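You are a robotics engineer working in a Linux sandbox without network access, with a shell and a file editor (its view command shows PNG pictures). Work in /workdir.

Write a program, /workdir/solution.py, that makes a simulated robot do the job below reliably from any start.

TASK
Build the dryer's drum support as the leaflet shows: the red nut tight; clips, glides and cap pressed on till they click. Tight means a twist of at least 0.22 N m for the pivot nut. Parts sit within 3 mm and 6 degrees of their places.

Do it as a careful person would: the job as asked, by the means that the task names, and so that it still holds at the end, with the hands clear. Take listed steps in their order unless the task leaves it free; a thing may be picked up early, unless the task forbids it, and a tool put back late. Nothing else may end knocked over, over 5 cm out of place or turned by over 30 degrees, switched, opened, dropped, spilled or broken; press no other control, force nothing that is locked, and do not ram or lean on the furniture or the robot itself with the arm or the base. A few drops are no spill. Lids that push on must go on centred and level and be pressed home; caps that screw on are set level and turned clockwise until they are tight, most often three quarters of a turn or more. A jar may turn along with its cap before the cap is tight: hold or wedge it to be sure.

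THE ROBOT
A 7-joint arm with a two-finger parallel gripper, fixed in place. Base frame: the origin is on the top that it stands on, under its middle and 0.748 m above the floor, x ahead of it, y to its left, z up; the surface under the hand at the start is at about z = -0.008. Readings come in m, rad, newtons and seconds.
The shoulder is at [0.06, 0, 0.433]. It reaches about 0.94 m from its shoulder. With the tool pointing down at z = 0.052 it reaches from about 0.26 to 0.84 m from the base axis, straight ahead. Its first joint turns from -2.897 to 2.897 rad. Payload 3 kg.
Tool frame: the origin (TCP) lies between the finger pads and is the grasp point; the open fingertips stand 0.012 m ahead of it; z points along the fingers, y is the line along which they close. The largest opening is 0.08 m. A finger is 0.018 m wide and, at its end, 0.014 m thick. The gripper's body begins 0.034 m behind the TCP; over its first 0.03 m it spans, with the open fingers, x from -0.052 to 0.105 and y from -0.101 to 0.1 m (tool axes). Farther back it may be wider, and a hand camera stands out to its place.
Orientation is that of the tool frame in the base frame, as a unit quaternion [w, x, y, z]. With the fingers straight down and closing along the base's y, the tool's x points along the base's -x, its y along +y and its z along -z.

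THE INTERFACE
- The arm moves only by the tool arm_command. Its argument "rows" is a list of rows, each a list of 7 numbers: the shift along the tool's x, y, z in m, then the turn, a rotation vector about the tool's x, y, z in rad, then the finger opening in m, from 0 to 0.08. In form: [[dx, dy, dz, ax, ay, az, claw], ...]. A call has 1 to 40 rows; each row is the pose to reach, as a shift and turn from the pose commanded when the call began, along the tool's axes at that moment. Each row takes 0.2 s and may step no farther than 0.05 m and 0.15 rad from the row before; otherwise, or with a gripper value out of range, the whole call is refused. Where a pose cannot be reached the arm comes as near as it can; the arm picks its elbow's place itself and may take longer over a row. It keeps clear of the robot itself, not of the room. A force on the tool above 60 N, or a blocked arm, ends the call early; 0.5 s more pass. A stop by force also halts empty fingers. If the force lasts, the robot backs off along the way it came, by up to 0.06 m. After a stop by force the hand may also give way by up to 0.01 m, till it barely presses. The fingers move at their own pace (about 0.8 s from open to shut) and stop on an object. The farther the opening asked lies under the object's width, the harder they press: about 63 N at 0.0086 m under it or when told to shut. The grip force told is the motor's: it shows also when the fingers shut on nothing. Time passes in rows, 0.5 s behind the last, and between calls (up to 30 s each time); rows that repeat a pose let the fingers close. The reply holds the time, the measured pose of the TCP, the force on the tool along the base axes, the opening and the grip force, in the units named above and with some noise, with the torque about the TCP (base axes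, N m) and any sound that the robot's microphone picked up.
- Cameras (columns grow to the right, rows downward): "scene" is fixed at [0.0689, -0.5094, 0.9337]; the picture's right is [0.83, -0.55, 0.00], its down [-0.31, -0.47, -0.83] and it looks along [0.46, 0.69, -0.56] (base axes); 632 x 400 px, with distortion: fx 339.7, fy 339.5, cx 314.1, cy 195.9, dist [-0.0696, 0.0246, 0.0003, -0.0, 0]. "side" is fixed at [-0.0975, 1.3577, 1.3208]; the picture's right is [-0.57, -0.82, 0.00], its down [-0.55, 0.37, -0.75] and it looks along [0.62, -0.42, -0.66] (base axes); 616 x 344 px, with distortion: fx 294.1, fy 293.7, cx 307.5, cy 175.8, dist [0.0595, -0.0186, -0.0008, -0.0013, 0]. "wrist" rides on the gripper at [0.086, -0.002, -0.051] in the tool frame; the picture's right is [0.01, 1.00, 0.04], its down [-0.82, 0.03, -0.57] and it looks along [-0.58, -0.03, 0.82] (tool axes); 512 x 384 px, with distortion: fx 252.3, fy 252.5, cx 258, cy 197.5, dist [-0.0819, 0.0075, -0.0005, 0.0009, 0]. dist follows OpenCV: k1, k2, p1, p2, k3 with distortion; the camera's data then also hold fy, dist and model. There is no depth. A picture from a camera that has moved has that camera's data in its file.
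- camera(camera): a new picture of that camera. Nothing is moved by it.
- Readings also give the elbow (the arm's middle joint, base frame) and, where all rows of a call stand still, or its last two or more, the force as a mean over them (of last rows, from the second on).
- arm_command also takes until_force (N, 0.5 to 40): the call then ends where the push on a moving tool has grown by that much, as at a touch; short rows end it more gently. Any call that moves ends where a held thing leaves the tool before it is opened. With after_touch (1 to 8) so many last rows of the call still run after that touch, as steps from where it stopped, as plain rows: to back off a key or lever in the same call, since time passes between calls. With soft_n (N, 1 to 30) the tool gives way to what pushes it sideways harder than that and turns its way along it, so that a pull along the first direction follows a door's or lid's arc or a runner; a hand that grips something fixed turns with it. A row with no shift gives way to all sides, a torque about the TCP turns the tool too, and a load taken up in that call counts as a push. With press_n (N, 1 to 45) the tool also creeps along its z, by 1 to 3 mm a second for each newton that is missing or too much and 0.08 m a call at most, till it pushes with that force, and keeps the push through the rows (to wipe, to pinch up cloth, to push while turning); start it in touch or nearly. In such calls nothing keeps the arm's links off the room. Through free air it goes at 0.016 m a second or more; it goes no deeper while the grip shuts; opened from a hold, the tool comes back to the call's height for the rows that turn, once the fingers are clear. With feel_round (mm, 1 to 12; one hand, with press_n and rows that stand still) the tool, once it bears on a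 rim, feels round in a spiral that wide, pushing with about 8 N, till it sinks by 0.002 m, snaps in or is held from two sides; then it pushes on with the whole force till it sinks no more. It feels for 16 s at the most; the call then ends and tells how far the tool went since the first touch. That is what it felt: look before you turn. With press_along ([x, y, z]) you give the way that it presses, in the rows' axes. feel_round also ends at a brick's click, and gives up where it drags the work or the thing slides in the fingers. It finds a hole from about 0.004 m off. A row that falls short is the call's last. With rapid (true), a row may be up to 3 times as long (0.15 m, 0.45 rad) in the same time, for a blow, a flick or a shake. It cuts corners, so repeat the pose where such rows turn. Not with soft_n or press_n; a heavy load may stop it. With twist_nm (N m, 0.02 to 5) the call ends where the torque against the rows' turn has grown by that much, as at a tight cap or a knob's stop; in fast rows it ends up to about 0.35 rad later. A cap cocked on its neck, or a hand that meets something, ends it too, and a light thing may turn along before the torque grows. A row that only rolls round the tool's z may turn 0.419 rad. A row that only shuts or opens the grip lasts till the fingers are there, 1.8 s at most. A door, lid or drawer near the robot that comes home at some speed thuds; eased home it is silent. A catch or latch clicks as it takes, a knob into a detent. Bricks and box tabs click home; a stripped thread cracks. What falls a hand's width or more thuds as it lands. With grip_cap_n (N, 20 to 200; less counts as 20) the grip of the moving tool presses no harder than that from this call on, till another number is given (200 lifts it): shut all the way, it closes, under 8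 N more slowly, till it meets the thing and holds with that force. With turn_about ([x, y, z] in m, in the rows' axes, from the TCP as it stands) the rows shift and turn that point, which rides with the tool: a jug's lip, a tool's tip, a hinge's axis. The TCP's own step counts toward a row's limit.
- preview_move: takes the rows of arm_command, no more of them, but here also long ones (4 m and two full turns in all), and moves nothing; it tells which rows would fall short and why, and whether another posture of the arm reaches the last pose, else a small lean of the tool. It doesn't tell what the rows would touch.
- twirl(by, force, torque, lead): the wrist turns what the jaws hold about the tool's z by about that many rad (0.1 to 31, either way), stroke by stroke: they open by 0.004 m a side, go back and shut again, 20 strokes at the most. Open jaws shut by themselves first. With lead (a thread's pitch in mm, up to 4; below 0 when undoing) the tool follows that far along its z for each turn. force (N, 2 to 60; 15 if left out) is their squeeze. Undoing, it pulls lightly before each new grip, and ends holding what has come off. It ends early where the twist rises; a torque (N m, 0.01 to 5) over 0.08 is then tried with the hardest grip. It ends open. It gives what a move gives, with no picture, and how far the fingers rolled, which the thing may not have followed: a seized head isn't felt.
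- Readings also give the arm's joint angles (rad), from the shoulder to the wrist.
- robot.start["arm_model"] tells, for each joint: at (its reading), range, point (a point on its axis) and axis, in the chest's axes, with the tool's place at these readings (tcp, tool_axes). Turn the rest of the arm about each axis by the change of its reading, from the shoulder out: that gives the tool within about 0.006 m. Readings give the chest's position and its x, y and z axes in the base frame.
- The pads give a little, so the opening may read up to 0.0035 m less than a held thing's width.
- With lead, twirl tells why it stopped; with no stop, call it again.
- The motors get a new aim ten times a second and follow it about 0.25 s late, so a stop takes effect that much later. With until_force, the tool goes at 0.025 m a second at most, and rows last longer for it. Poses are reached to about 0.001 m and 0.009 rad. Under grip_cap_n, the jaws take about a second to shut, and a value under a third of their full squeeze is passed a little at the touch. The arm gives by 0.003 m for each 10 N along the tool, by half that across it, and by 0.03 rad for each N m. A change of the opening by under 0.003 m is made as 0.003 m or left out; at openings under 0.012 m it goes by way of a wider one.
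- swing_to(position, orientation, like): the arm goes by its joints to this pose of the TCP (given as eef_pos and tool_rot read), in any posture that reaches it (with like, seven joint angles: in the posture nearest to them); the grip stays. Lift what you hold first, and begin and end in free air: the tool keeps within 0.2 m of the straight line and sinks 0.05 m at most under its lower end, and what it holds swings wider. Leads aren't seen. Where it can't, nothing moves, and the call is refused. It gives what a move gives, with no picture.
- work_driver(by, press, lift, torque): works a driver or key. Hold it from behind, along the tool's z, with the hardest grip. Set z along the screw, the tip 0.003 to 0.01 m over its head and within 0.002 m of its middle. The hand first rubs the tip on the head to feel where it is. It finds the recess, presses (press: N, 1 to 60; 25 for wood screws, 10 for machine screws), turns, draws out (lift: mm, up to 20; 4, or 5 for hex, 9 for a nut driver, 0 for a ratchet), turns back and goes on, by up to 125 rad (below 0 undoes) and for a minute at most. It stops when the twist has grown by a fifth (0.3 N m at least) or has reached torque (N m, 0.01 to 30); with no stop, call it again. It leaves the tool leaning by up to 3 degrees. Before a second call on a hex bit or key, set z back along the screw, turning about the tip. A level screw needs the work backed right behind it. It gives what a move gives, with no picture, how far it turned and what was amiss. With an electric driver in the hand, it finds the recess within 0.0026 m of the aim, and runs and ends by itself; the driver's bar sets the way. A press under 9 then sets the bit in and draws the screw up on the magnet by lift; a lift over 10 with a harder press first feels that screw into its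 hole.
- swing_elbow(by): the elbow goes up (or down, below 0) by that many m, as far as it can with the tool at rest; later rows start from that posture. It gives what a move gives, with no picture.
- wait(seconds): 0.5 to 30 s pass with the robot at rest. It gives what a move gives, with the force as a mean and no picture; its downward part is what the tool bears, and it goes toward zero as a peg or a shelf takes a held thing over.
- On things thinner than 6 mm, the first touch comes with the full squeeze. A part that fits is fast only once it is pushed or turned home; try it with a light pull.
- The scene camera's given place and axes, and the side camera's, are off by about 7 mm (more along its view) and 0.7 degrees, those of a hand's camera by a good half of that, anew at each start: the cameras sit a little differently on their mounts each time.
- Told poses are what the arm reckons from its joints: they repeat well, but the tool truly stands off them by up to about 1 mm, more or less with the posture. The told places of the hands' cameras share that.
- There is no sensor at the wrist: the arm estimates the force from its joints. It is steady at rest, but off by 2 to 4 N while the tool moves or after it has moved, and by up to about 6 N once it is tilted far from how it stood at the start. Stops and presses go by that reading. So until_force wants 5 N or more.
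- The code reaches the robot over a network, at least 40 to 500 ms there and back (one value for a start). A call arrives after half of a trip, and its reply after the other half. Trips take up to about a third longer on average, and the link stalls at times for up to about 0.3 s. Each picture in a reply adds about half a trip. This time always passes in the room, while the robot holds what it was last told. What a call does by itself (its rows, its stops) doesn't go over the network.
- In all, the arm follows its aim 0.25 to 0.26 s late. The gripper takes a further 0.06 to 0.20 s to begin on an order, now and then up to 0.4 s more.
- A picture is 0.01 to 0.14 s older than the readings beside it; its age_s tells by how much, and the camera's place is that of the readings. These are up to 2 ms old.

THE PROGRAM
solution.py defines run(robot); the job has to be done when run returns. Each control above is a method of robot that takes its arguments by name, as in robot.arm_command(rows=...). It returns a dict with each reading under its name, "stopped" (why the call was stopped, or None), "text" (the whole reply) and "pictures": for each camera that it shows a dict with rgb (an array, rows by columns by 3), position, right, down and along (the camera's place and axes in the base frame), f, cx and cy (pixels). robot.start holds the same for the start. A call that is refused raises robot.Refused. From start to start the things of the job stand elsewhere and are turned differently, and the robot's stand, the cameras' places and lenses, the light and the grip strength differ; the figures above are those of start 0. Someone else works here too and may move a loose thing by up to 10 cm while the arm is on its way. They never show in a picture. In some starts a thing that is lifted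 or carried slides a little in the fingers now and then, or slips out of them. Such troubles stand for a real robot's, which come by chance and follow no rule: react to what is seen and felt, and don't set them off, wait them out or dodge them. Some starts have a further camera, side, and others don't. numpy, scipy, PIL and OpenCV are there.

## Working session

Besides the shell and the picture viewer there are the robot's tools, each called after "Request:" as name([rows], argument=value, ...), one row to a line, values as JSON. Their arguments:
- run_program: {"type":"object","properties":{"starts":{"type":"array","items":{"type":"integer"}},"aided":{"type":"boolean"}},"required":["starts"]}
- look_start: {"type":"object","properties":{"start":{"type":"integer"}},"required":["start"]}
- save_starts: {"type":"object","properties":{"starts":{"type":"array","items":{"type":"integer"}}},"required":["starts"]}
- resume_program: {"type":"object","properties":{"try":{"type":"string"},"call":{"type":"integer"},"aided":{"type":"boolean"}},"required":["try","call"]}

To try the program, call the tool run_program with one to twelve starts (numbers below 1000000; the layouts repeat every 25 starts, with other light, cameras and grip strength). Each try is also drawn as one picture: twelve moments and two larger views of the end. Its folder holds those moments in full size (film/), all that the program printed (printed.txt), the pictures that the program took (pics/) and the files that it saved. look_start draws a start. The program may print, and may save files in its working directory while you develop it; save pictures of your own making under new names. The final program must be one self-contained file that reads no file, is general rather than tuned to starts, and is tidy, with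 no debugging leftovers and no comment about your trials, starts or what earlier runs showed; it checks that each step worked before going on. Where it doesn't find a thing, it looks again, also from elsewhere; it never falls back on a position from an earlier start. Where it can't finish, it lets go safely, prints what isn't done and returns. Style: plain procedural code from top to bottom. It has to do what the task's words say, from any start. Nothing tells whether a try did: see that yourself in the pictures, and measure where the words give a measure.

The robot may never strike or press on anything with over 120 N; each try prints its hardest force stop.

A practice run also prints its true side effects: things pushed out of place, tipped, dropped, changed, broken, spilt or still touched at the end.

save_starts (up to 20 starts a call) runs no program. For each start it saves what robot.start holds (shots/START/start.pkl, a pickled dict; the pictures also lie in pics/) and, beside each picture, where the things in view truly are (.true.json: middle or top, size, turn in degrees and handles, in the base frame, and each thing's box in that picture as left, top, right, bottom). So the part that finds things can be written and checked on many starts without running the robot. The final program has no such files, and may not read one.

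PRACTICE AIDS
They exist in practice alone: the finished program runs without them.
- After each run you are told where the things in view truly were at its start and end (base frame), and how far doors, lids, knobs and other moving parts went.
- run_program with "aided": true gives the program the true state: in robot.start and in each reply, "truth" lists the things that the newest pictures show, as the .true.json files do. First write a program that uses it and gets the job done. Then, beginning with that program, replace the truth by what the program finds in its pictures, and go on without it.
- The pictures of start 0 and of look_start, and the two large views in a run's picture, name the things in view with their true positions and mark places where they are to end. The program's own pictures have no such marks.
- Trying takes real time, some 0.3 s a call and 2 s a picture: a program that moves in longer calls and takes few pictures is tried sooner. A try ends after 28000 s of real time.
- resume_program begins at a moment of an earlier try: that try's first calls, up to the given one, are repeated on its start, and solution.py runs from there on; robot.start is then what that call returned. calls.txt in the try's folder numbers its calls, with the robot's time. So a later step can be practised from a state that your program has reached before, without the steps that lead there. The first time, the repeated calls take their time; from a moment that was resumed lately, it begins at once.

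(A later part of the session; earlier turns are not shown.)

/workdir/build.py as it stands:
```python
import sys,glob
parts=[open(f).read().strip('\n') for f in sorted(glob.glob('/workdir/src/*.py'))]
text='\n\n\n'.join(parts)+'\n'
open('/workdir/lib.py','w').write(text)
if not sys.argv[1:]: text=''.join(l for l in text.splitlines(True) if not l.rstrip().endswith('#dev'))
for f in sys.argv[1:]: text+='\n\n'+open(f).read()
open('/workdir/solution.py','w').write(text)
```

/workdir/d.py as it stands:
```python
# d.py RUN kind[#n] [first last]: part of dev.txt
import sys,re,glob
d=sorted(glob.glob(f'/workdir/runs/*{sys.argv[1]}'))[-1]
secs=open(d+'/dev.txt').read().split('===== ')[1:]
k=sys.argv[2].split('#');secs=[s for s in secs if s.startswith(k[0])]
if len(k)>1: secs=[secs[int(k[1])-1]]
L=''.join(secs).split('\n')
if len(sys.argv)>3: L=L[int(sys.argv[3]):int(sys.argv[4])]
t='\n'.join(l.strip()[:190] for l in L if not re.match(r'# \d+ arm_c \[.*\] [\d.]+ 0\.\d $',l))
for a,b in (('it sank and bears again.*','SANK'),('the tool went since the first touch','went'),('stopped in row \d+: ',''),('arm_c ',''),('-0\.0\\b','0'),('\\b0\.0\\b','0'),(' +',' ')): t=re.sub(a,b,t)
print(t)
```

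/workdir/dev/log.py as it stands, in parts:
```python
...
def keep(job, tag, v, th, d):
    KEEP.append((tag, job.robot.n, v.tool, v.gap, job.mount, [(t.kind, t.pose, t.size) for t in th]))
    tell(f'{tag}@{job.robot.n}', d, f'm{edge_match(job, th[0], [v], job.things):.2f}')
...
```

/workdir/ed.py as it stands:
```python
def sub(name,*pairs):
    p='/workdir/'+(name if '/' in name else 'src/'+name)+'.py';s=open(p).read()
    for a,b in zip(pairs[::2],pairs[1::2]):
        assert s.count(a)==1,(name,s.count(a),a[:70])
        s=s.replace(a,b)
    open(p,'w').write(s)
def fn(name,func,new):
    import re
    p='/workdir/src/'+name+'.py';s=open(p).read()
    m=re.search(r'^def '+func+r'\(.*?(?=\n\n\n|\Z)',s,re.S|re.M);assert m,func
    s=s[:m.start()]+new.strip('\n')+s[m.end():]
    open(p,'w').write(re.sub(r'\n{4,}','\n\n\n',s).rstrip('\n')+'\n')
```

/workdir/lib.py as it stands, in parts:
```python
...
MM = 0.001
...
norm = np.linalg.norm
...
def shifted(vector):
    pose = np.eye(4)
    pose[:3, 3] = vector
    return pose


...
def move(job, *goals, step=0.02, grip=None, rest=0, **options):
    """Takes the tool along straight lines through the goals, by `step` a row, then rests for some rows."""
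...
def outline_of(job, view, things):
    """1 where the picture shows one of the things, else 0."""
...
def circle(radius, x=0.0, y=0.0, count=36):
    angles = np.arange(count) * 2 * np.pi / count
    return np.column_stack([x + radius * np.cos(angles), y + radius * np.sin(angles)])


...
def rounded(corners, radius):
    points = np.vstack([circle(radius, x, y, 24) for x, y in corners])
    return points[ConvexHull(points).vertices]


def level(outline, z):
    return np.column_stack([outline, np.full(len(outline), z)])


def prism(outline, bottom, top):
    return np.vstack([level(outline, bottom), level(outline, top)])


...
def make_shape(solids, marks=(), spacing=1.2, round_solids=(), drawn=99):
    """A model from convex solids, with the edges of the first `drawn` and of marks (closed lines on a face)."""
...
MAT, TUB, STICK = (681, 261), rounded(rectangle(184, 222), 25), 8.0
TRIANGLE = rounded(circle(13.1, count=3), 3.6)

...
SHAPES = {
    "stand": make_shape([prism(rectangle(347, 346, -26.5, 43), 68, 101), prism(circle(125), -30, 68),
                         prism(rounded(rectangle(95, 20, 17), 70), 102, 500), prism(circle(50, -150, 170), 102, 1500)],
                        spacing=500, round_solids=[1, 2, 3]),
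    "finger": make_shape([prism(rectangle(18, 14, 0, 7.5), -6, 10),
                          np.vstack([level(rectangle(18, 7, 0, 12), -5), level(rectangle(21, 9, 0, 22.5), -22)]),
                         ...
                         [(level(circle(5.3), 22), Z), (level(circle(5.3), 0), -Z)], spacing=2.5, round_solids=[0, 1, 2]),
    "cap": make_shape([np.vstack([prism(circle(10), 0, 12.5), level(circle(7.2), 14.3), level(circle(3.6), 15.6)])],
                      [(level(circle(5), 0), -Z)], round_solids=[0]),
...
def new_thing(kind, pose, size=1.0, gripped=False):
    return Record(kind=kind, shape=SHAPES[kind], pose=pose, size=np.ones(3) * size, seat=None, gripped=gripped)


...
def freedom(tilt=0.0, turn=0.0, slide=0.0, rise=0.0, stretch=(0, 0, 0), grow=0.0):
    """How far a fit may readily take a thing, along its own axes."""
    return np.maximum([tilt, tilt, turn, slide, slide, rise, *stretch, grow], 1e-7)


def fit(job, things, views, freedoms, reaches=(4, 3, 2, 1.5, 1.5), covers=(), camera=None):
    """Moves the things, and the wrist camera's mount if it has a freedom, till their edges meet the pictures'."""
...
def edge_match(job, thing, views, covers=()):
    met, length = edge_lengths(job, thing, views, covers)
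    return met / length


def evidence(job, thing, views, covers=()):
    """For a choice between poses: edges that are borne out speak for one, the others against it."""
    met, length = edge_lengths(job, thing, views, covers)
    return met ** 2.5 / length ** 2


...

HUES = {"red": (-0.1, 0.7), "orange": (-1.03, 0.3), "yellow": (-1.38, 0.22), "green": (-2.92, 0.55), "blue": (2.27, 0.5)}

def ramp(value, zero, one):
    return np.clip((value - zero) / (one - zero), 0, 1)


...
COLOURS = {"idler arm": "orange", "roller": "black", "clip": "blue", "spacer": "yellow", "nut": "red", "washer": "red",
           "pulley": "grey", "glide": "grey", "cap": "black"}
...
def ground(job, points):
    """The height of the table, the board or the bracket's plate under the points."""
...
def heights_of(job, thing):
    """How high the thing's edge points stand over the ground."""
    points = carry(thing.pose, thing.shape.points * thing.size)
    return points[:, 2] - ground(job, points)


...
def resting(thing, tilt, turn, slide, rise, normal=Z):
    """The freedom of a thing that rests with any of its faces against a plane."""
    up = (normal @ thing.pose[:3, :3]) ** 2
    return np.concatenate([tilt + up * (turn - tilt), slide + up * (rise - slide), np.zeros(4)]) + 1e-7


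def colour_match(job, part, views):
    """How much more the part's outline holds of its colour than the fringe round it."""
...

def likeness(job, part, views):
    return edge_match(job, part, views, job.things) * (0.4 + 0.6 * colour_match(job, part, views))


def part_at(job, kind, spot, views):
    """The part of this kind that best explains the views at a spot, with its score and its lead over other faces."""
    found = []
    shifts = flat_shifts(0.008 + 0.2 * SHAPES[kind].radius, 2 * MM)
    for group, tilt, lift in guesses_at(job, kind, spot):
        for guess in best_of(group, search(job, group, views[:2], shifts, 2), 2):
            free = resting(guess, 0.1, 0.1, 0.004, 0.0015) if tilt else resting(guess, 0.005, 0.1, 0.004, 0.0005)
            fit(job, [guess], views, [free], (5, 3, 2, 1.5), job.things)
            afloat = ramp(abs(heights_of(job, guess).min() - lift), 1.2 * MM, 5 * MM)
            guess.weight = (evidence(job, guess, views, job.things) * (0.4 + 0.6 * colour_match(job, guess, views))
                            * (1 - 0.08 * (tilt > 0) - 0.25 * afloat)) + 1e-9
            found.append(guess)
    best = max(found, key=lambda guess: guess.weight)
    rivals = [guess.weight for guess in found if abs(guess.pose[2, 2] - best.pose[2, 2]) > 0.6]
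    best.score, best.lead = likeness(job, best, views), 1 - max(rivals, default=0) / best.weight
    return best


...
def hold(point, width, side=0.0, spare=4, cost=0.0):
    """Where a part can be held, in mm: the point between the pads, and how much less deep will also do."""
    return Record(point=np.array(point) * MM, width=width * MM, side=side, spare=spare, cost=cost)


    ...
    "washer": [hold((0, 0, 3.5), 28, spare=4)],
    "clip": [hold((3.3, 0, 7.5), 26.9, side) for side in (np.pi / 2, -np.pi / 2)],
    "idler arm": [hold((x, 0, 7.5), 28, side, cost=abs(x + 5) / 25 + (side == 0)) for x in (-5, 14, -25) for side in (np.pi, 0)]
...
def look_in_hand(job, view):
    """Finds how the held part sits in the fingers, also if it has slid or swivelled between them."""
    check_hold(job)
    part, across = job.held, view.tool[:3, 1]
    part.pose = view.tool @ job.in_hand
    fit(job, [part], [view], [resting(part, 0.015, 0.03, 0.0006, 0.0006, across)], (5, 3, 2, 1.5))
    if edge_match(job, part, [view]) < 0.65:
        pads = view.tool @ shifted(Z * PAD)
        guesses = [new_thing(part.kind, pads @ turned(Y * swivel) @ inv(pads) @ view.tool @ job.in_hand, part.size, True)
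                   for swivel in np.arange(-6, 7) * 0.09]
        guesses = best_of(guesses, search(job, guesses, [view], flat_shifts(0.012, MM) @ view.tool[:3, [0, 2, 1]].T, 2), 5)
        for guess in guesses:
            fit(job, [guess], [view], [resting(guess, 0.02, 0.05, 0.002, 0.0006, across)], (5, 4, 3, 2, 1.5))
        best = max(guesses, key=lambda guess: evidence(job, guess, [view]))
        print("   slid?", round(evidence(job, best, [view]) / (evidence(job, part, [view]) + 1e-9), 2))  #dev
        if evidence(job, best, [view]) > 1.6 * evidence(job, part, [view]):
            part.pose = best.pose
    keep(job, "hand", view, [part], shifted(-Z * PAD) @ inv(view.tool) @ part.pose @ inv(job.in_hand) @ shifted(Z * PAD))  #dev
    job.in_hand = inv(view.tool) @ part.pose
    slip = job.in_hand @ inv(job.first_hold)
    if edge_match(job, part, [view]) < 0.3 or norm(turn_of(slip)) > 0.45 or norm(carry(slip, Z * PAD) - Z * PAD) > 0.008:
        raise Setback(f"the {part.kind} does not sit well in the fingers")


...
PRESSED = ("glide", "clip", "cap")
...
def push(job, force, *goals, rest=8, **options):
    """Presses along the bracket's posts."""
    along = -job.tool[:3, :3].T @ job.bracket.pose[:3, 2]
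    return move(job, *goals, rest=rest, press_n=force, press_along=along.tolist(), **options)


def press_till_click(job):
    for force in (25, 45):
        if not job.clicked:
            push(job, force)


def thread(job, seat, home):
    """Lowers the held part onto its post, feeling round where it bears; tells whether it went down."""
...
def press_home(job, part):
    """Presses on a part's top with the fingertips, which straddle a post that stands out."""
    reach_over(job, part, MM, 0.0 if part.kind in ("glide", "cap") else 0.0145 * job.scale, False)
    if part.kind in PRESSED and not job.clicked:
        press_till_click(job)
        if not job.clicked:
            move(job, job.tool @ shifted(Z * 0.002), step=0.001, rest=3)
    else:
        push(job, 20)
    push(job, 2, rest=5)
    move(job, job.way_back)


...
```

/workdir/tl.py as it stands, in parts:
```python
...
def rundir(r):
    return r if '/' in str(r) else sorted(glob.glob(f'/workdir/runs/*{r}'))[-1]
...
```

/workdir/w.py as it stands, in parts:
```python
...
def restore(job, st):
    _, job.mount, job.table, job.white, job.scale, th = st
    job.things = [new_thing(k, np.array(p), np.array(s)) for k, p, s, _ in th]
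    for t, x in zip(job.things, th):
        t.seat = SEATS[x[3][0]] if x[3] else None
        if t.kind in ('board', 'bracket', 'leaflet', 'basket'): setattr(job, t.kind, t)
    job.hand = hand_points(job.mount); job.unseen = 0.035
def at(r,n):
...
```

```bash
cd /workdir && sed -i 's/^import sys,re,glob/import sys,re,glob,warnings/; s/(\x27stopped in row \\d+: \x27/(r\x27stopped in row \\d+: \x27/' d.py; cat c1.py; python3 -W ignore c1.py 011_start127 52 56 59 62 67 74; python3 -W ignore d.py 011_start127 'glide#2' 16 70 | grep -v Setback; python3 - <<'E'
import pickle,numpy as np
st,log=pickle.load(open('/workdir/runs/011_start128/log.pkl','rb'))
for n,(name,k,r) in enumerate(log,1):
    if isinstance(r,dict) and r.get('stopped') and 'as much as was asked' not in r['stopped']: print(n,name,{a:b for a,b in k.items() if a!='rows'},r['stopped'][:300])
E
```

```text
# c1.py RUN call... : redo part_at for the close looks ending at these calls and draw
from w import *
def closes(r): return pickle.load(open(rundir(r)+'/close.pkl','rb'))
def crop(job,v,th,f=300,tag='',gam=.6):
    c=project(job,v,middle_of(th[0]));h=max(22,np.ptp(project(job,v,carry(th[0].pose,th[0].shape.corners)),axis=0).max()*.75)
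    im=draw(job,v,th,np.array((c[0]-h,c[1]-h,c[0]+h,c[1]+h)),f=f,others=th,gam=gam)[::-1,::-1].copy();cv2.putText(im,f'{v.n} {tag}',(5,16),0,.5,(255,255,0),1);return im
if __name__=='__main__':
  ims=[]
  for a in sys.argv[1:]:
    if 'start' in a: r=a;continue
    job,view,log=at(r,int(a));C=[c for c in closes(r) if c[0][0]==int(a)]
    if C:
        st,kind,spot,vs,pose=C[0];restore(job,st);V=[view(n) for n,g in vs];p=part_at(job,kind,spot,V);print(a,kind,middle_of(p).round(4),p.pose[2,:3].round(2),round(p.score,2),round(p.lead,2))
        ims+=[crop(job,v,[p]) for v in V]
    else:
        for tag,n,tool,gap,mount,th in pickle.load(open(rundir(r)+'/keep.pkl','rb')):
            if n==int(a) and tag!='bracket': ims.append(crop(job,view(n),[new_thing(*t) for t in th],tag=tag))
  save('a',grid(ims,5))
52 glide [ 0.1916  0.1597 -0.0015] [0. 0. 1.] 0.25 0.07
59 glide [0.2805 0.1677 0.0221] [-0.  1. -0.] 0.38 0.29
62 glide [ 0.2849  0.1666 -0.0022] [ 0.  1. -0.] 0.67 0.44
67 glide [0.2916 0.1782 0.0005] [ 0.02  0.88 -0.48] 0.99 0.23
74 glide [ 0.2998  0.1727 -0.0011] [-0. -0.  1.] 0.94 0.45
gone [] missing ['glide'] @ 86
gone [] missing ['glide'] @ 88
close@90 2 [446. 448. 5.] [-0.29 0.05 0.96] 0.37 0.12
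close@92 3 [460. 443. -3.] [0.02 0.94 0.33] 0.44 0.37
close@94 4 [449. 447. 3.] [-0.35 -0.07 0.93] 0.3 0.07
gone [] missing ['glide'] @ 96
close@98 2 [448. 391. 23.] [-0. -0. 1.] 0.36 0.06
close@100 3 [460. 393. 24.] [-0. 0. 1.] 0.41 0.34
close@102 4 [460. 393. 24.] [-0. 0. 1.] 0.39 0.12
gone [] missing ['glide'] @ 104
close@106 2 [409. 342. -2.] [-0. 1. -0.] 0.88 0.77
close@111 1 [408. 348. 30.] [ 1. -0. 0.] 0.46 0.41
close@114 2 [408. 340. -2.] [-0. 1. -0.] 0.79 0.53
close@119 1 [417. 339. 30.] [ 1. -0. -0.] 0.42 0.39
close@122 2 [428. 348. 22.] [-0. 1. 0.] 0.44 0.71
close@124 3 [430. 349. 24.] [-0. -0. -1.] 0.26 0.15
gone [] missing ['glide'] @ 126
close@128 2 [443. 390. -2.] [-0. 1. -0.] 0.87 0.39
close@133 1 [448. 396. -2.] [-0. 1. -0.] 0.78 0.43
close@138 1 [447. 406. 22.] [ 0. 1. -0.] 0.27 0.24
gone [] missing ['glide'] @ 140
close@142 2 [445. 448. 6.] [-0.3 0.21 0.93] 0.41 0.42
close@144 3 [458. 442. -4.] [-0.03 0.99 0.16] 0.43 0.28
close@146 4 [449. 447. 4.] [-0.31 -0.07 0.95] 0.31 0.05
gone [] missing ['glide'] @ 148
gone [] missing ['glide'] @ 150
close@152 2 [490. 486. 8.] [ 0. 1. -0.] 0.44 0.17
close@155 3 [476. 481. 7.] [-0.33 0.02 -0.94] 0.54 0.22
close@158 4 [486. 481. 7.] [-0. 1. -0.] 0.36 0.16
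gone [] missing ['glide'] @ 160
close@162 2 [405. 336. -2.] [-0. 1. -0.] 0.86 0.56
close@167 1 [420. 334. 31.] [ 1. -0. 0.] 0.47 0.56
close@170 2 [428. 347. 22.] [-0. 1. 0.] 0.38 0.37
close@172 3 [435. 356. 24.] [ 0. 0. -1.] 0.26 0.11
gone [] missing ['glide'] @ 174
close@176 2 [446. 394. -2.] [-0. 1. -0.] 0.83 0.39
close@181 1 [449. 391. 22.] [ 0. 1. -0.] 0.3 0.38
close@184 2 [443. 392. 22.] [-0. 1. -0.] 0.33 0
gone [] missing ['glide'] @ 186
close@188 2 [451. 447. 2.] [-0.45 -0.01 -0.89] 0.38 0.07
close@190 3 [462. 447. -4.] [0.05 0.98 0.16] 0.45 0.42
close@192 4 [451. 447. 3.] [-0.26 0.96 0.04] 0.3 0.29
gone [] missing ['glide'] @ 194
gone [] missing ['glide'] @ 196
close@198 2 [496. 495. 8.] [0. 1. 0.] 0.33 0.08
close@201 3 [483. 490. 5.] [-0.35 0.03 -0.94] 0.46 0.01
close@204 4 [478. 502. 9.] [ 0.91 0.18 -0.38] 0.43 0.35
moved? basket 0.36
60 arm_command {'press_n': 10, 'press_along': [0.0059044540702067405, 0.001415266978242751, 0.99998156705087], 'feel_round': 4} stopped in row 8: it sank and bears again, or is held from two sides; the commanded pose is now the measured one
190 arm_command {'press_n': 10, 'press_along': [0.08186532511351235, 0.009086000624609862, 0.9966019833096408], 'feel_round': 4} stopped in row 8: it sank and bears again, or is held from two sides; the commanded pose is now the measured one
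254 twirl {'by': 25, 'force': 20, 'torque': 0.35, 'lead': 1.25} the twist at the wrist rose to the torque asked for
291 arm_command {'press_n': 10, 'press_along': [0.05868057824925573, -0.007502219934503449, 0.9982486195494525], 'feel_round': 4} stopped in row 8: it sank and bears again, or is held from two sides; the commanded pose is now the measured one
293 arm_command {'press_n': 45, 'press_along': [0.06668343580313323, -0.011451009070138048, 0.9977084713385798]} stopped in row 5: the force on the tool passed its limit at 78 N (the readings are from after the stop); the commanded pose is now the measured one
```

View /workdir/v/a.png

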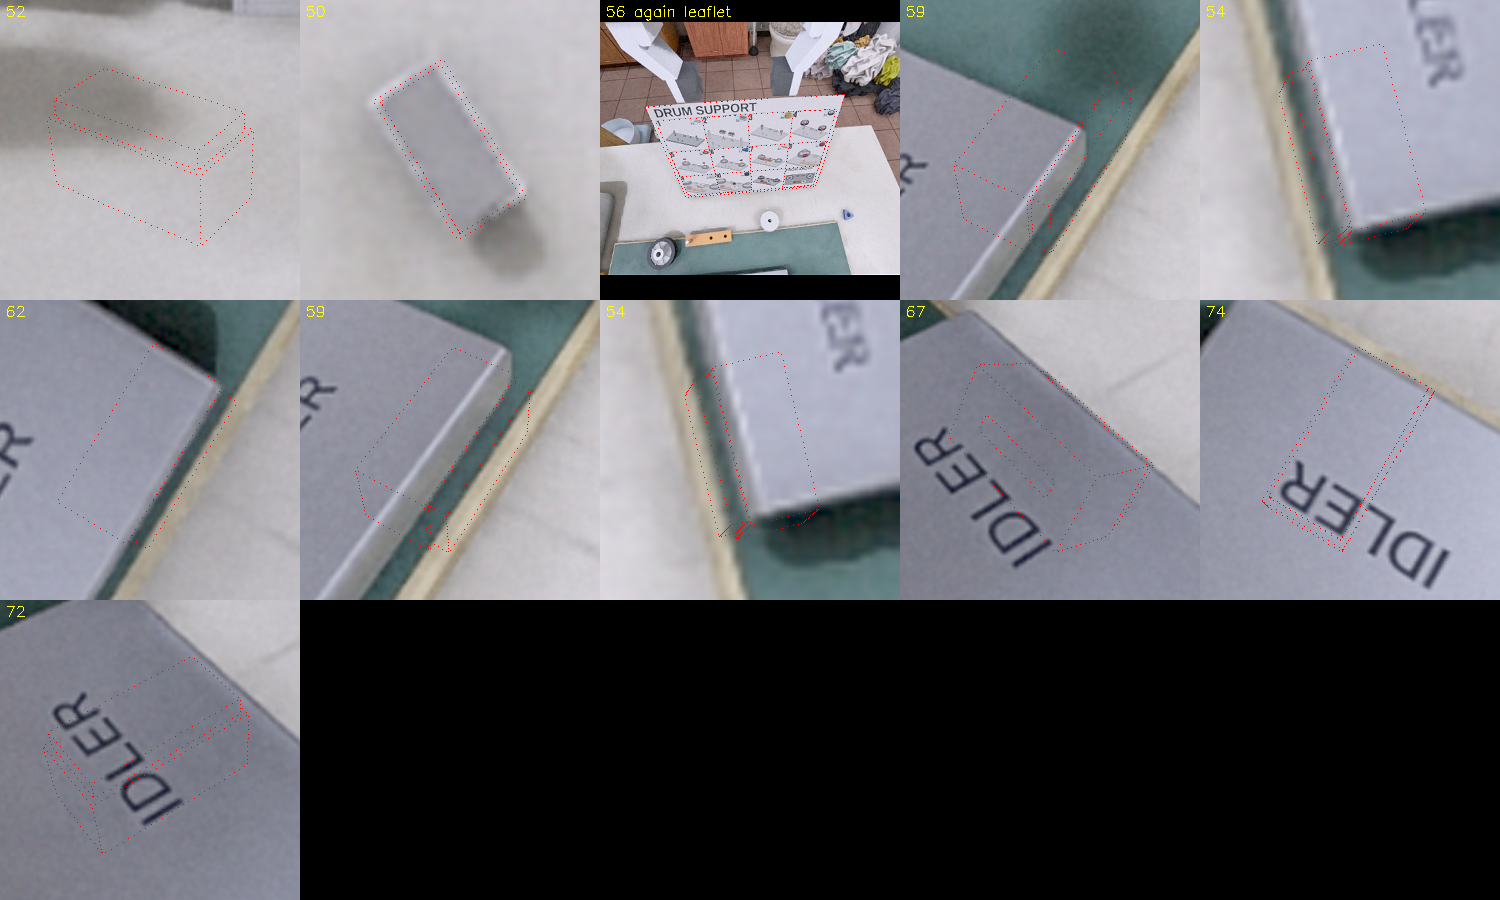

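```bash
cd /workdir && python3 -W ignore d.py 011_start128 cap; grep -h " 45 \[" runs/01*/dev.txt | cut -c1-170
```

```text
cap call 275 cpu 56
close@279 2 [786. 223. 4.] [0. 0. 1.] 0.9 0.34
plan -5 0 0 [ 1. -0. 6.] room 15 0.2 0.1
pre@282 -0.4 -0.1 -0.1 | 0 0 0.1 m0.92
at 0 -0.2 0.1 | 0 0.2 0.1
# 284 [2.1, -1.0, 0.7] 0.0202 30.7
slid? 1.65
hand@288 3.5 0.7 -2.9 | 0.1 -1.6 0 m0.51
bracket@288 0 0.2 -0.1 | 0 0.1 -0.1 m0.72
base@288 -0.3 -0.1 0 | 0 0 0 m0.82
# 290 7 [1.4, -0.1, 2.3] 0.0202 30.7 TOUCH
off 0.3 0.1 13.0 | -0.2 0.1 0.2
# 291 10 4 [-0.1, -1.3, 3.9] 0.0202 31.2 went: [-0.0028, 0.0007, -0.0084] | SANK
off 2.8 0 3.8 | -0.3 0.5 0.2
# 292 25 [-7.2, -4.0, 25.3] 0.0202 31.4
# 293 45 [0, -1.7, 6.0] 0.0205 31.3 stops so far: 1, the hardest at 78 N | the force on the tool passed its limit at 78 N (the readings are from after the stop); th
# 294 2 [0.8, 1.1, 1.2] 0.0205 31.2 stops so far: 1, the hardest at 78 N
# 295 [1.5, -1.3, 0.5] 0.0336 0.1 stops so far: 1, the hardest at 78 N
# 296 [0.7, -0.2, 0.3] 0.0336 0.1 stops so far: 1, the hardest at 78 N
bracket@297 0.1 0.1 0.2 | 0 0 0 m0.71
base@297 0.3 0 0 | 0 0 0 m0.89
after@297 0.1 -0.1 1.6 | 0.1 0 0 m0.91
# 298 [0.3, -0.2, 0.3] 0 23.9 stops so far: 1, the hardest at 78 N
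# 300 7 [1.4, -0.5, 2.4] 0 24.3 stops so far: 1, the hardest at 78 N | TOUCH
# 301 25 [-4.3, -4.8, 24.8] 0 24.1 stops so far: 1, the hardest at 78 N
# 302 45 [-11.1, -8.8, 46.8] 0 23.9 heard: snap | stops so far: 1, the hardest at 78 N
# 303 2 [1.0, -0.6, 1.6] 0 24.3 stops so far: 1, the hardest at 78 N
# 304 [2.2, -0.2, 0.6] 0 24.8 stops so far: 1, the hardest at 78 N
bracket@305 0.7 0.2 -0.2 | 0 0.1 0 m0.72
base@305 -0.3 -0.1 0 | 0 0 -0.1 m0.81
after@305 0.2 -0.6 0.4 | 0.3 0.3 0 m0.92
The drum support is built.

# 40 arm_c 45 [-8.2, -3.3, 43.4] 0.0157 56.3 heard: snap
# 61 arm_c 45 [-13.8, -1.6, 44.5] 0.0322 55.4 heard: snap
# 206 arm_c 45 [-14.9, -9.0, 43.1] 0.0263 56.3 heard: snap
# 40 arm_c 45 [-14.6, -11.8, 43.9] 0.0141 37.9 heard: snap
# 66 arm_c 45 [-14.8, -12.3, 43.9] 0.0141 37.7 heard: snap
# 220 arm_c 45 [-10.5, -8.8, 46.2] 0.024 37.7 
# 229 arm_c 45 [-10.7, -11.2, 45.0] 0.013 0.0 heard: snap
# 251 arm_c 45 [-15.2, -12.2, 44.2] 0.0238 38.5 heard: snap
# 41 arm_c 45 [-13.8, -10.9, 47.2] 0.0157 60.0 heard: snap
# 63 arm_c 45 [-16.0, -4.5, 44.1] 0.0157 60.1 heard: snap
# 236 arm_c 45 [-17.5, -8.7, 46.1] 0.0269 60.2 heard: snap
# 187 arm_c 45 [-13.6, -11.2, 45.0] 0.0261 59.2 heard: snap
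# 209 arm_c 45 [-12.2, -7.4, 44.9] 0.0254 58.6 heard: snap
# 40 arm_c 45 [-16.7, -7.9, 47.1] 0.0166 30.7 heard: snap
# 62 arm_c 45 [-14.7, -8.0, 44.9] 0.0166 30.9 heard: snap
# 293 arm_c 45 [0.0, -1.7, 6.0] 0.0205 31.3 stops so far: 1, the hardest at 78 N | stopped in row 5: the force on the tool passed its limit at 78 N (the readings are from
# 302 arm_c 45 [-11.1, -8.8, 46.8] 0.0 23.9 heard: snap | stops so far: 1, the hardest at 78 N
# 218 arm_c 45 [-14.0, -10.8, 44.5] 0.0238 56.4 heard: snap
# 334 arm_c 45 [-14.3, -11.6, 44.5] 0.0175 56.9 heard: snap
# 227 arm_c 45 [-21.5, -4.4, 45.4] 0.0251 48.8 heard: snap
# 249 arm_c 45 [-12.1, 0.6, 45.2] 0.0254 48.7 heard: snap
# 328 arm_c 45 [-13.2, 3.6, 45.8] 0.0187 49.2 heard: snap
```

```bash
cd /workdir && python3 - <<'E'
import glob,re
import numpy as np
for f in sorted(glob.glob('runs/01*/dev.txt')+glob.glob('runs/009*/dev.txt')):
    L=open(f).read().split('\n');kind='';out=[]
    for i,l in enumerate(L):
        if l.startswith('====='): kind=l.split(' call')[0][6:]
        if l.strip().startswith('plan') and 'close@' in L[i-1]:
            sc=float(L[i-1].split()[-2])
            if sc<0.7: out.append(f'close {kind} {sc}')
        if l.strip().startswith('hand@'):
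            v=[float(x) for x in l.replace('|','').replace('m',' ').split()[1:]]
            if np.linalg.norm(v[:3])>1.3 or np.linalg.norm(v[3:6])>2.5 or 'slid' in L[i-1]: out.append(f'{kind} {l.strip()} {L[i-1].strip() if "slid" in L[i-1] else ""}')
    print(f[5:17],'; '.join(out))
E
```

```text
010_start101 close glide 0.66; washer hand@156 -3.5 0.6 4.7 | 0.1 -14.0 0.2 m0.61 
010_start102 
010_start105 close glide 0.65
010_start107 close glide 0.61; close idler arm 0.68
010_start114 
010_start123 washer hand@175 -1.2 -0.3 -1.4 | -0.1 -0.7 -0.1 m0.71 ; close idler arm 0.56; cap hand@338 7.7 -0.9 -2.0 | -1.1 -51.6 -0.3 m0.62 
011_start126 clip hand@205 1.7 -0.3 0.2 | 0.3 -1.5 -0.0 m0.72 ; close idler arm 0.44; idler arm hand@238 -0.0 0.2 2.2 | -0.0 4.5 0.1 m0.90 ; close cap 0.68; cap hand@329 0.3 0.1 -1.1 | -0.2 -0.5 -0.0 m0.59 slid? 1.31
011_start127 
011_start128 close glide 0.67; cap hand@288 3.5 0.7 -2.9 | 0.1 -1.6 0.0 m0.51 slid? 1.65
011_start129 cap hand@287 0.6 -0.0 -0.4 | -0.2 -0.0 -0.0 m0.65 slid? 1.15
011_start132 close glide 0.63; washer hand@159 -0.1 0.3 0.3 | 0.2 -1.0 0.1 m0.62 slid? 1.31; washer hand@176 1.7 0.3 1.8 | 0.1 -2.4 0.1 m0.66 ; pulley hand@281 -0.8 0.3 0.7 | -0.1 0.3 0.1 m0.63 slid? 1.02; close cap 0.62; cap hand@329 -0.1 0.3 -0.6 | -0.0 0.4 0.0 m0.62 slid? 1.06
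011_start139 cap hand@324 0.6 0.1 -0.1 | 0.6 -1.9 -0.0 m0.50 slid? 1.25
```

```bash
cd /workdir && python3 -W ignore d.py 011_start126 idler | head -20; python3 -W ignore d.py 010_start123 idler | head -6; python3 -W ignore c1.py 011_start126 $(grep -A8 "== idler" runs/011_start126/dev.txt | grep -o "close@[0-9]*" | tail -1 | cut -d@ -f2) 238 011_start128 288 011_start139 324 011_start132 176 329 011_start126 205
```

```text
idler arm call 220 cpu 37
close@224 2 [565. 206. 22.] [-0. -0. 1.] 0.45 0.97
close@226 3 [566. 206. 22.] [-0. 0. 1.] 0.47 0.94
close@228 4 [565. 206. 22.] [-0. -0. 1.] 0.44 0.95
plan 0 0 0 [-0. -0. 6.] room 5 0.6 0.2
pre@231 -0.1 0.2 0.4 | 0.1 -0.1 0 m0.94
at 0.5 0.6 -0.3 | -0.4 0.1 0
# 233 [0.7, 0.5, -1.1] 0.0274 58.8
hand@238 0 0.2 2.2 | 0 4.5 0.1 m0.90
bracket@238 0.4 0 0.2 | 0 0.1 -0.1 m0.88
off -0.3 -0.1 0.5 | 0 -0.1 -0.3
bracket@243 -1.0 0.2 0.1 | 0 -0.1 0 m0.87
after@243 0.5 -0.3 0.5 | -0.1 0.1 -0.2 m0.88

idler arm call 240 cpu 42
gone [] missing ['idler arm'] @ 242
gone [] missing ['idler arm'] @ 244
gone [] missing ['idler arm'] @ 246
gone [] missing ['idler arm'] @ 248
gone [] missing ['idler arm'] @ 250
228 idler arm [0.5655 0.2063 0.0224] [-0. -0.  1.] 0.44 0.95
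```

View /workdir/v/a.png

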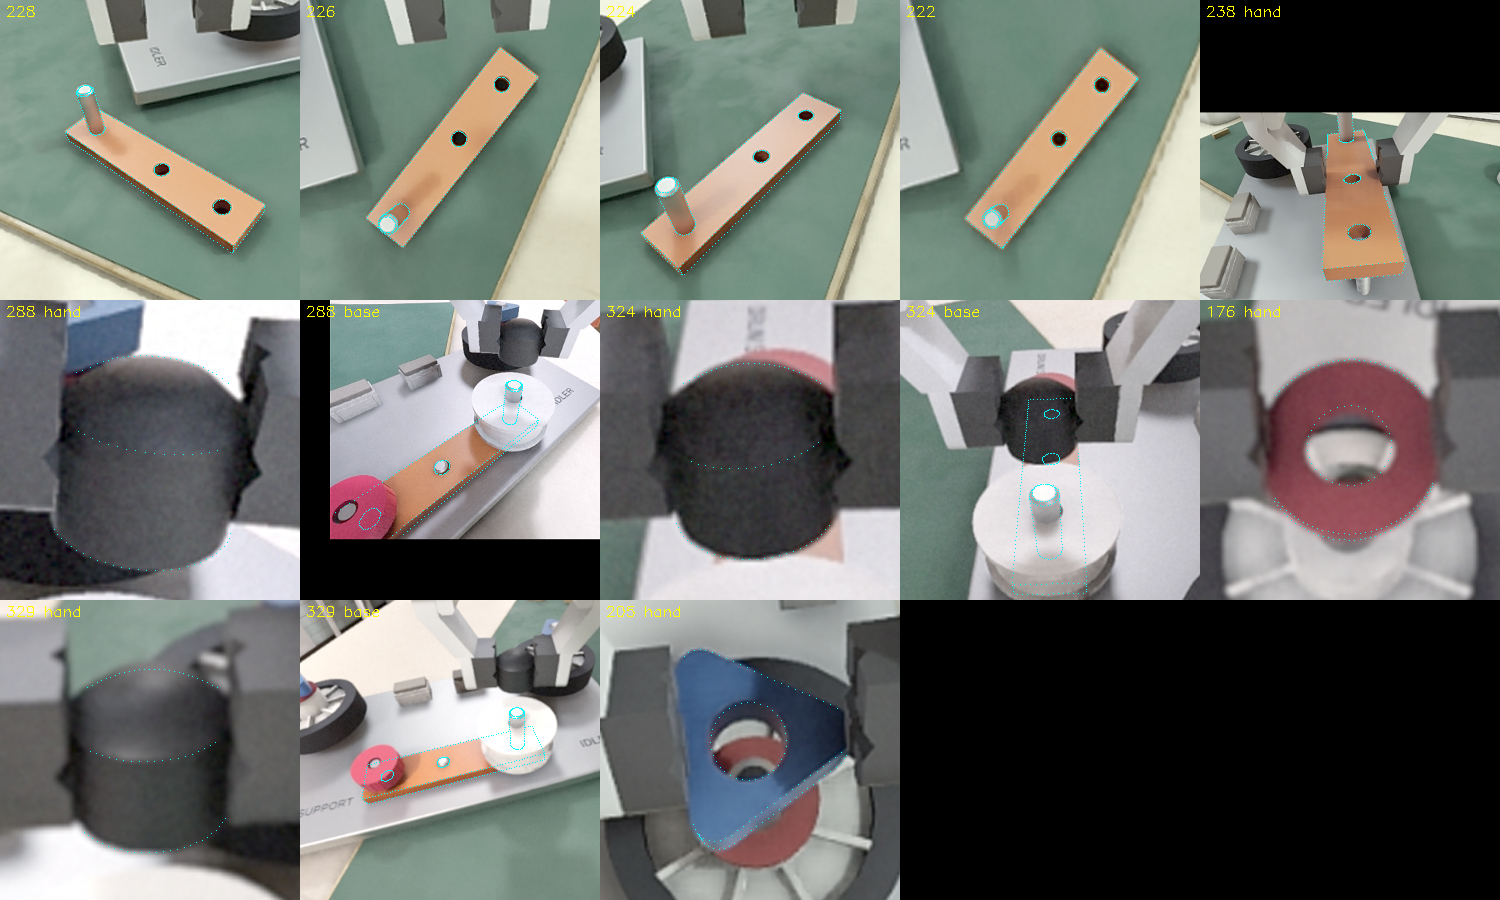

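```bash
cd /workdir && cat w.py | head -30; cat > h2.py <<'E'
from w import *
import glob,collections
R=[d.split('/')[-1] for d in sorted(glob.glob('runs/01*')+glob.glob('runs/009*'))]
H=collections.defaultdict(list)
for r in R:
    C=pickle.load(open(rundir(r)+'/close.pkl','rb'));K=pickle.load(open(rundir(r)+'/keep.pkl','rb'))
    job,view,log=at(r,60);seen=set()
    for st,kind,spot,vs,pose in C:
        if not any(k[0]=='pre' and 0<k[1]-st[0]<8 for k in K) or kind in seen: continue
        seen.add(kind);restore(job,st);p=new_thing(kind,pose,job.scale)
        for n,g in vs:
            v=view(n);m=cv2.erode(outline_of(job,v,[p]),np.ones((3,3),np.uint8))>0
            rgb=v.rgb[m]/job.white+.04;w,c=np.log(rgb[:,0]/rgb[:,1]),np.log(rgb[:,2]/rgb[:,1]);s=np.hypot(w,c);k=s>=np.median(s) if COLOURS[kind] in HUES else s>-1
            H[kind].append((np.arctan2(np.median(c[k]),np.median(w[k])),np.median(s),np.median(rgb.mean(1)),colour_match(job,p,[v]),int(r[-3:])))
for k,h in H.items():
    h=np.array(h);print(k,HUES.get(COLOURS[k]),'hue',np.percentile(h[:,0],[0,10,50,90,100]).round(2),'sat',np.percentile(h[:,1],[0,10,50,100]).round(2),'li',np.percentile(h[:,2],[0,50,100]).round(2),'cm',[(round(x[3],2),int(x[4])) for x in h[np.argsort(h[:,3])[:4]].tolist()])
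E
python3 -W ignore h2.py
```

```text
# w.py RUN call...: nearest obstacles at the pose after a call; draws all things in the last picture before it
from m0 import *
import sys,os
def restore(job, st):
    _, job.mount, job.table, job.white, job.scale, th = st
    job.things = [new_thing(k, np.array(p), np.array(s)) for k, p, s, _ in th]
    for t, x in zip(job.things, th):
        t.seat = SEATS[x[3][0]] if x[3] else None
        if t.kind in ('board', 'bracket', 'leaflet', 'basket'): setattr(job, t.kind, t)
    job.hand = hand_points(job.mount); job.unseen = 0.035
def at(r,n):
    d,st,log=runlog(r);job=new_job(Record(start=st,n=n))
    S=[c[0] for c in pickle.load(open(d+'/close.pkl','rb'))]+pickle.load(open(d+'/marks.pkl','rb'))
    restore(job,max([s for s in S if s[0]<=n],key=lambda s:s[0]))
    def view(k):
        while log[k-1][0]!='camera': k-=1
        g=job.gap;job.gap=[l[2]['finger_gap'] for l in log[:k] if 'finger_gap' in l[2]][-1];v=make_view(job,picture(d,log,k),True);job.gap=g;v.n=k;return v
    note(job,[l[2] for l in log[:n] if 'finger_gap' in l[2]][-1])
    return job,view,log
if __name__=='__main__':
  ims=[]
  for a in sys.argv[1:]:
    if 'start' in a: r=a;continue
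    n=int(a);job,view,log=at(r,n);o=[]
    for t in job.things:
        for nm,P in(('hand',job.hand),('fing',finger_points(job.gap))):
            D=np.min([distance_to(b,carry(job.tool,P)) for b in blocks_of(t)],axis=0)
            if D.min()<.02:o.append(f'{t.kind}-{nm} {D.min()*1e3:.1f} {(P[D.argmin()]*1e3).round()}')
        c=link_clearance(job,blocks_of(t),job.joints[None])[0]
        if c<.03:o.append(f'{t.kind}-link {c*1e3:.0f}')Traceback (most recent call last):
  File "/workdir/h2.py", line 6, in <module>
    C=pickle.load(open(rundir(r)+'/close.pkl','rb'));K=pickle.load(open(rundir(r)+'/keep.pkl','rb'))
                  ~~~~^^^^^^^^^^^^^^^^^^^^^^^^^^^^^
FileNotFoundError: [Errno 2] No such file or directory: '/workdir/runs/009_start106/close.pkl'
```

```bash
cd /workdir && sed -i "s/+glob.glob('runs\/009\*')//" h2.py; python3 -W ignore h2.py
```

```text
glide None hue [-3.12 -1.84  1.    2.35  2.54] sat [0.01 0.02 0.04 0.06] li [0.41 0.73 1.22] cm [(1.0, 101), (1.0, 101), (1.0, 102), (1.0, 102)]
spacer (-1.38, 0.22) hue [-1.49 -1.48 -1.38 -1.3  -1.28] sat [0.52 0.56 0.63 0.98] li [0.17 0.5  0.75] cm [(1.0, 101), (1.0, 101), (1.0, 102), (1.0, 102)]
roller None hue [1.44 1.61 1.98 2.13 2.2 ] sat [0.03 0.05 0.07 0.12] li [0.16 0.37 0.86] cm [(0.88, 132), (0.88, 107), (0.91, 105), (0.94, 123)]
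washer (-0.1, 0.7) hue [-0.62 -0.39 -0.04  0.18  0.2 ] sat [0.63 0.65 0.79 1.09] li [0.24 0.44 0.73] cm [(1.0, 101), (1.0, 101), (1.0, 102), (1.0, 102)]
clip (2.27, 0.5) hue [1.97 2.11 2.26 2.56 2.6 ] sat [0.28 0.5  0.59 0.77] li [0.37 0.59 0.8 ] cm [(0.9, 128), (1.0, 101), (1.0, 102), (1.0, 101)]
idler arm (-1.03, 0.3) hue [-1.21 -1.06 -0.82 -0.72 -0.45] sat [0.24 0.54 0.63 0.81] li [0.47 0.65 0.81] cm [(0.01, 126), (0.28, 126), (0.37, 123), (0.57, 139)]
nut (-0.1, 0.7) hue [-0.39 -0.04  0.27  0.35  0.38] sat [0.37 0.67 1.05 1.75] li [0.42 0.53 0.88] cm [(1.0, 102), (1.0, 102), (1.0, 105), (1.0, 105)]
pulley None hue [1.24 1.77 2.2  2.67 2.75] sat [0.02 0.03 0.05 0.08] li [0.82 1.01 1.31] cm [(1.0, 105), (1.0, 105), (1.0, 107), (1.0, 107)]
cap None hue [-0.51  1.41  1.92  2.25  2.34] sat [0.06 0.07 0.1  0.14] li [0.14 0.28 0.37] cm [(0.95, 105), (1.0, 105), (1.0, 107), (1.0, 107)]
```

```bash
cd /workdir && cat > h3.py <<'E'
from w import *
import glob,collections
R=[d.split('/')[-1] for d in sorted(glob.glob('runs/01*'))]
H=collections.defaultdict(list)
for r in R:
    C=pickle.load(open(rundir(r)+'/close.pkl','rb'));K=pickle.load(open(rundir(r)+'/keep.pkl','rb'))
    job,view,log=at(r,60);seen=set()
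    for st,kind,spot,vs,pose in C:
        pre=[k for k in K if k[0]=='pre' and 0<k[1]-st[0]<8]
        if not pre or kind in seen or pose[2,2]<.99: continue
        seen.add(kind);restore(job,st);p=new_thing(kind,pose,job.scale);V=[view(n) for n,g in vs]+[view(pre[0][1])]
        fit(job,[p],V,[freedom(.005,.05,.002,.002,(.05,.05,.1))],(3,2,2,1.5,1.5),job.things)
        H[kind].append([*(p.size/job.scale-1)*np.ptp(p.shape.corners,axis=0)*1e3,(p.pose[2,3]-pose[2,3])*1e3])
for k,h in H.items(): print(k,len(h),np.median(h,axis=0).round(2),np.std(h,axis=0).round(2))
E
python3 -W ignore h3.py
```

```text
glide 12 [ 0.08  0.25 -0.45  0.68] [0.27 0.33 0.21 0.55]
spacer 11 [ 0.13  0.15 -0.07  0.22] [0.13 0.09 0.09 0.33]
roller 10 [ 0.17  0.11  0.44 -0.39] [0.15 0.25 0.31 0.4 ]
washer 10 [ 0.3   0.13 -0.05  0.03] [0.15 0.22 0.11 0.29]
clip 9 [ 0.92  1.04  0.03 -0.32] [0.17 0.13 0.11 0.33]
idler arm 8 [ 0.27  0.12  0.06 -0.11] [0.49 0.18 0.24 0.41]
nut 9 [ 0.22  0.3   0.01 -0.04] [0.2  0.19 0.21 0.46]
pulley 7 [ 0.49  0.44  1.17 -1.72] [0.2  0.19 0.89 0.9 ]
cap 8 [-0.06 -0.2   0.44  0.1 ] [0.19 0.15 0.23 0.36]
```

```bash
cd /workdir && cat > h4.py <<'E'
from w import *
import glob,collections
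R=[d.split('/')[-1] for d in sorted(glob.glob('runs/01*'))]
D=collections.defaultdict(list)
for r in R:
    K=pickle.load(open(rundir(r)+'/keep.pkl','rb'))
    for tag,n,tool,gap,mount,th in K:
        if tag=='hand' and th[0][0] in('cap','clip') and (r[-3:],n)!=('123',338):
            job,view,log=at(r,n);pose=th[0][1]
            if (r[-3:],n)==('128',288): pose=shifted(tool[:3,:3]@(-.0035,0,.0029))@pose
            D[th[0][0]].append((job,view(n),pose,th[0][2]))
def test(kind,shape,tag):
    SHAPES[kind]=shape;M=[];S=[]
    for job,v,pose,size in D[kind]:
        p=new_thing(kind,pose,size,True);fit(job,[p],[v],[resting(p,.02,.05,.002,.0006,v.tool[:3,1])],(5,4,3,2,1.5))
        M.append(edge_match(job,p,[v]));S.append((p.pose[:3,3]-pose[:3,3])@v.tool[:3,:3]*1e3)
    print(tag,np.mean(M).round(3),np.mean(S,axis=0).round(1),np.std(S,axis=0).round(1))
for r,a,b,c in [(10,12.5,14.3,15.6),(10,12,14.3,15.6),(10,12,14.8,15.8),(10,13,14.8,16),(10,12.5,14.6,16),(10.2,12.5,14.6,16),(10,12,14.3,16),(10,13,15,16.4),(10,12.5,14.8,16.3)]:
    test('cap',make_shape([np.vstack([prism(circle(r),0,a),level(circle(7.2),b),level(circle(3.6),c)])],[(level(circle(5),0),-Z)],round_solids=[0]),(r,a,b,c))
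for a,b,c in [(13.1,3.6,6),(13.5,3.7,6),(14,3,6),(14,3.3,6),(13,4,6),(14.5,3,6),(15,2.7,6),(14,3.3,6.3)]:
    test('clip',make_shape([prism(rounded(circle(a,count=3),b),0,9)],[(level(circle(c),9),Z),(level(circle(c),0),-Z)]),(a,b,c))
E
python3 -W ignore h4.py
```

```text
(10, 12.5, 14.3, 15.6) 0.598 [ 0.7  0.  -0.6] [0.8 0.1 0.7]
(10, 12, 14.3, 15.6) 0.588 [ 1.4  0.  -1. ] [0.7 0.1 0.6]
(10, 12, 14.8, 15.8) 0.601 [ 0.9  0.  -0.4] [0.8 0.1 0.7]
(10, 13, 14.8, 16) 0.621 [-0.4  0.1  0.3] [0.9 0.1 0.8]
(10, 12.5, 14.6, 16) 0.609 [ 0.5  0.  -0.3] [0.7 0.1 0.7]
(10.2, 12.5, 14.6, 16) 0.611 [ 0.2  0.  -0.2] [0.9 0.1 0.8]
(10, 12, 14.3, 16) 0.586 [ 1.3  0.  -0.9] [0.7 0.1 0.6]
(10, 13, 15, 16.4) 0.628 [-0.5  0.1  0.5] [0.9 0.1 0.8]
(10, 12.5, 14.8, 16.3) 0.619 [ 0.4  0.  -0.1] [0.8 0.1 0.8]
(13.1, 3.6, 6) 0.816 [ 0.1  0.  -0.1] [0.5 0.  0.3]
(13.5, 3.7, 6) 0.818 [-1.1  0.1  0.7] [0.4 0.1 0.3]
(14, 3, 6) 0.79 [ 0.6 -0.  -0.4] [0.7 0.1 0.4]
(14, 3.3, 6) 0.803 [-0.6  0.   0.4] [0.5 0.1 0.3]
(13, 4, 6) 0.827 [-1.1  0.   0.7] [0.4 0.1 0.2]
(14.5, 3, 6) 0.789 [-0.4  0.   0.3] [0.5 0.1 0.4]
(15, 2.7, 6) 0.77 [-0.2  0.   0.2] [0.5 0.1 0.4]
(14, 3.3, 6.3) 0.804 [-0.6  0.   0.4] [0.4 0.1 0.3]
```

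```bash
cd /workdir && cat > h5.py <<'E'
import glob,re,collections,sys
import numpy as np
H=collections.defaultdict(list);F=collections.Counter()
for f in sorted(sum([glob.glob(f'runs/{p}*/dev.txt') for p in sys.argv[1:]],[])):
    for l in open(f):
        if l.startswith('====='): kind=l.split(' call')[0][6:]
        if l.strip().startswith('hand@'): H[kind].append([float(x) for x in l.replace('|','').replace('m',' ').split()[1:]])
        if 'since the first touch' in l: F[kind]+=1
for k,h in H.items(): print(k,len(h),'felt',F[k],np.median(h,axis=0).round(1),np.median(np.abs(h-np.median(h,axis=0)),axis=0).round(1))
E
python3 h5.py 01
```

```text
glide 23 felt 1 [-0.4  0.2  0.1  0.   0.1 -0.1  0.7] [0.2 0.2 0.2 0.1 0.3 0.3 0. ]
spacer 21 felt 3 [ 0.   0.1  0.   0.  -0.1  0.   0.8] [0.2 0.3 0.2 0.1 0.2 0.  0. ]
roller 20 felt 1 [-0.2  0.   0.2  0.  -0.   0.   0.8] [0.2 0.2 0.2 0.1 0.2 0.  0. ]
washer 21 felt 5 [ 0.   0.   0.4  0.1 -0.5  0.   0.8] [0.1 0.2 0.3 0.1 0.7 0.  0.1]
clip 19 felt 12 [ 0.4  0.1  0.3  0.  -0.5 -0.1  0.8] [0.3 0.3 0.2 0.1 0.4 0.1 0. ]
idler arm 9 felt 0 [0.  0.  0.3 0.  0.  0.1 0.8] [0.1 0.2 0.1 0.2 0.1 0.2 0. ]
nut 8 felt 0 [-0.4 -0.1  0.2  0.   0.1  0.   0.8] [0.2 0.2 0.2 0.1 0.2 0.  0. ]
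pulley 8 felt 2 [-0.1 -0.1  0.6  0.   0.   0.   0.7] [0.2 0.2 0.1 0.2 0.2 0.1 0. ]
cap 11 felt 8 [ 0.1  0.1 -0.1  0.   0.3  0.   0.6] [0.2 0.2 0.1 0.1 0.6 0.  0.1]
```

```bash
cd /workdir && python3 - <<'E'
from ed import *
sub('50_find','"orange": (-1.03, 0.3), "yellow": (-1.38, 0.22)','"orange": (-0.85, 0.42), "yellow": (-1.38, 0.25)')
sub('31_models','circle(13.1, count=3), 3.6)','circle(13.1, count=3), 3.8)','prism(circle(10), 0, 12.5), level(circle(7.2), 14.3), level(circle(3.6), 15.6)','prism(circle(10), 0, 12.8), level(circle(7.2), 14.9), level(circle(3.6), 16.2)')
sub('60_plan','hold((3.3, 0, 7.5), 26.9, side)','hold((3.3, 0, 7.5), 27, side)')
sub('55_parts','''            afloat = ramp(abs(heights_of(job, guess).min() - lift), 1.2 * MM, 5 * MM)
            guess.weight = (evidence(job, guess, views, job.things) * (0.4 + 0.6 * colour_match(job, guess, views))
                            * (1 - 0.08 * (tilt > 0) - 0.25 * afloat)) + 1e-9
''','''            afloat = ramp(abs(heights_of(job, guess).min() - lift), 1.2 * MM, 5 * MM)
            guess.weight = (evidence(job, guess, views, job.things) * plausibility(job, guess, views)
                            * (1 - 0.08 * (tilt > 0) - 0.25 * afloat)) + 1e-9
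''','''def likeness(job, part, views):
    return edge_match(job, part, views, job.things) * (0.4 + 0.6 * colour_match(job, part, views))
''','''def plausibility(job, part, views):
    """From 0 to 1, whether a part has its colour and is not sunk into the ground."""
    return (0.4 + 0.6 * colour_match(job, part, views)) * ramp(np.percentile(heights_of(job, part), 10), -0.009, -0.003)


def likeness(job, part, views):
    return edge_match(job, part, views, job.things) * plausibility(job, part, views)
''')
sub('70_handle','> 1.6 * evidence','> 2 * evidence')
sub('75_mount','''def press_till_click(job):
    for force in (25, 45):
        if not job.clicked:
            push(job, force)


''','','''        press_till_click(job)
        push(job, 2, rest=5)
    let_go''','''        push(job, 25)
        push(job, 2, rest=5)
    let_go''','''    if part.kind in PRESSED and not job.clicked:
        press_till_click(job)
        if not job.clicked:
            move(job, job.tool @ shifted(Z * 0.002), step=0.001, rest=3)
    else:
        push(job, 20)
''','''    push(job, 25)
    if part.kind in PRESSED and not job.clicked:
        push(job, 45)
        if not job.clicked:
            move(job, job.tool @ shifted(Z * 0.002), step=0.001, rest=3)
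''')
E
python3 build.py dev/log.py; python3 -W ignore c1.py 011_start127 59 62 67 74 106 155 011_start126 228;  cat c2.py | head -20; python3 -W ignore c2.py 011_start126 011_start132 011_start139 011_start129 2>&1 | cut -c1-900
```

```text
59 glide [0.2805 0.1677 0.0221] [-0.  1. -0.] 0.38 0.29
62 glide [0.2761 0.177  0.0231] [0. 0. 1.] 0.27 0.16
67 glide [0.2899 0.1786 0.0229] [-0. -0.  1.] 0.26 0.05
74 glide [0.2774 0.1752 0.0218] [ 0.  1. -0.] 0.26 0.24
106 glide [0.404  0.3365 0.022 ] [-0.  1. -0.] 0.5 0.61
155 glide [0.4764 0.4808 0.0065] [-0.33  0.02 -0.94] 0.54 0.22
228 idler arm [0.5655 0.2063 0.0224] [-0. -0.  1.] 0.9 0.97
# c2.py RUNS: redo all first close looks; print the weak ones
from c1 import *
for r in sys.argv[1:]:
    job,view,log=at(r,999);out=[]
    for st,kind,spot,vs,pose in closes(r):
        if len(vs)>2: continue
        restore(job,st);V=[view(n) for n,g in vs];p=part_at(job,kind,spot,V)
        if p.lead<.3 or p.score<.65 or abs(p.pose[2,2]-pose[2,2])>.03: out.append(f'{kind}@{st[0]} {np.degrees(np.arccos(np.clip(p.pose[2,2],-1,1))):.0f}/{np.degrees(np.arccos(np.clip(pose[2,2],-1,1))):.0f} {p.score:.2f} {p.lead:.2f} h{heights_of(job,p).min()*1e3:.1f};')
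    print(r,*out)
011_start126
011_start132 glide@45 0/0 0.63 0.40 h0.4; cap@306 90/90 0.63 0.69 h0.3;
011_start139
011_start129 glide@27 0/0 0.78 0.28 h-0.1;
```

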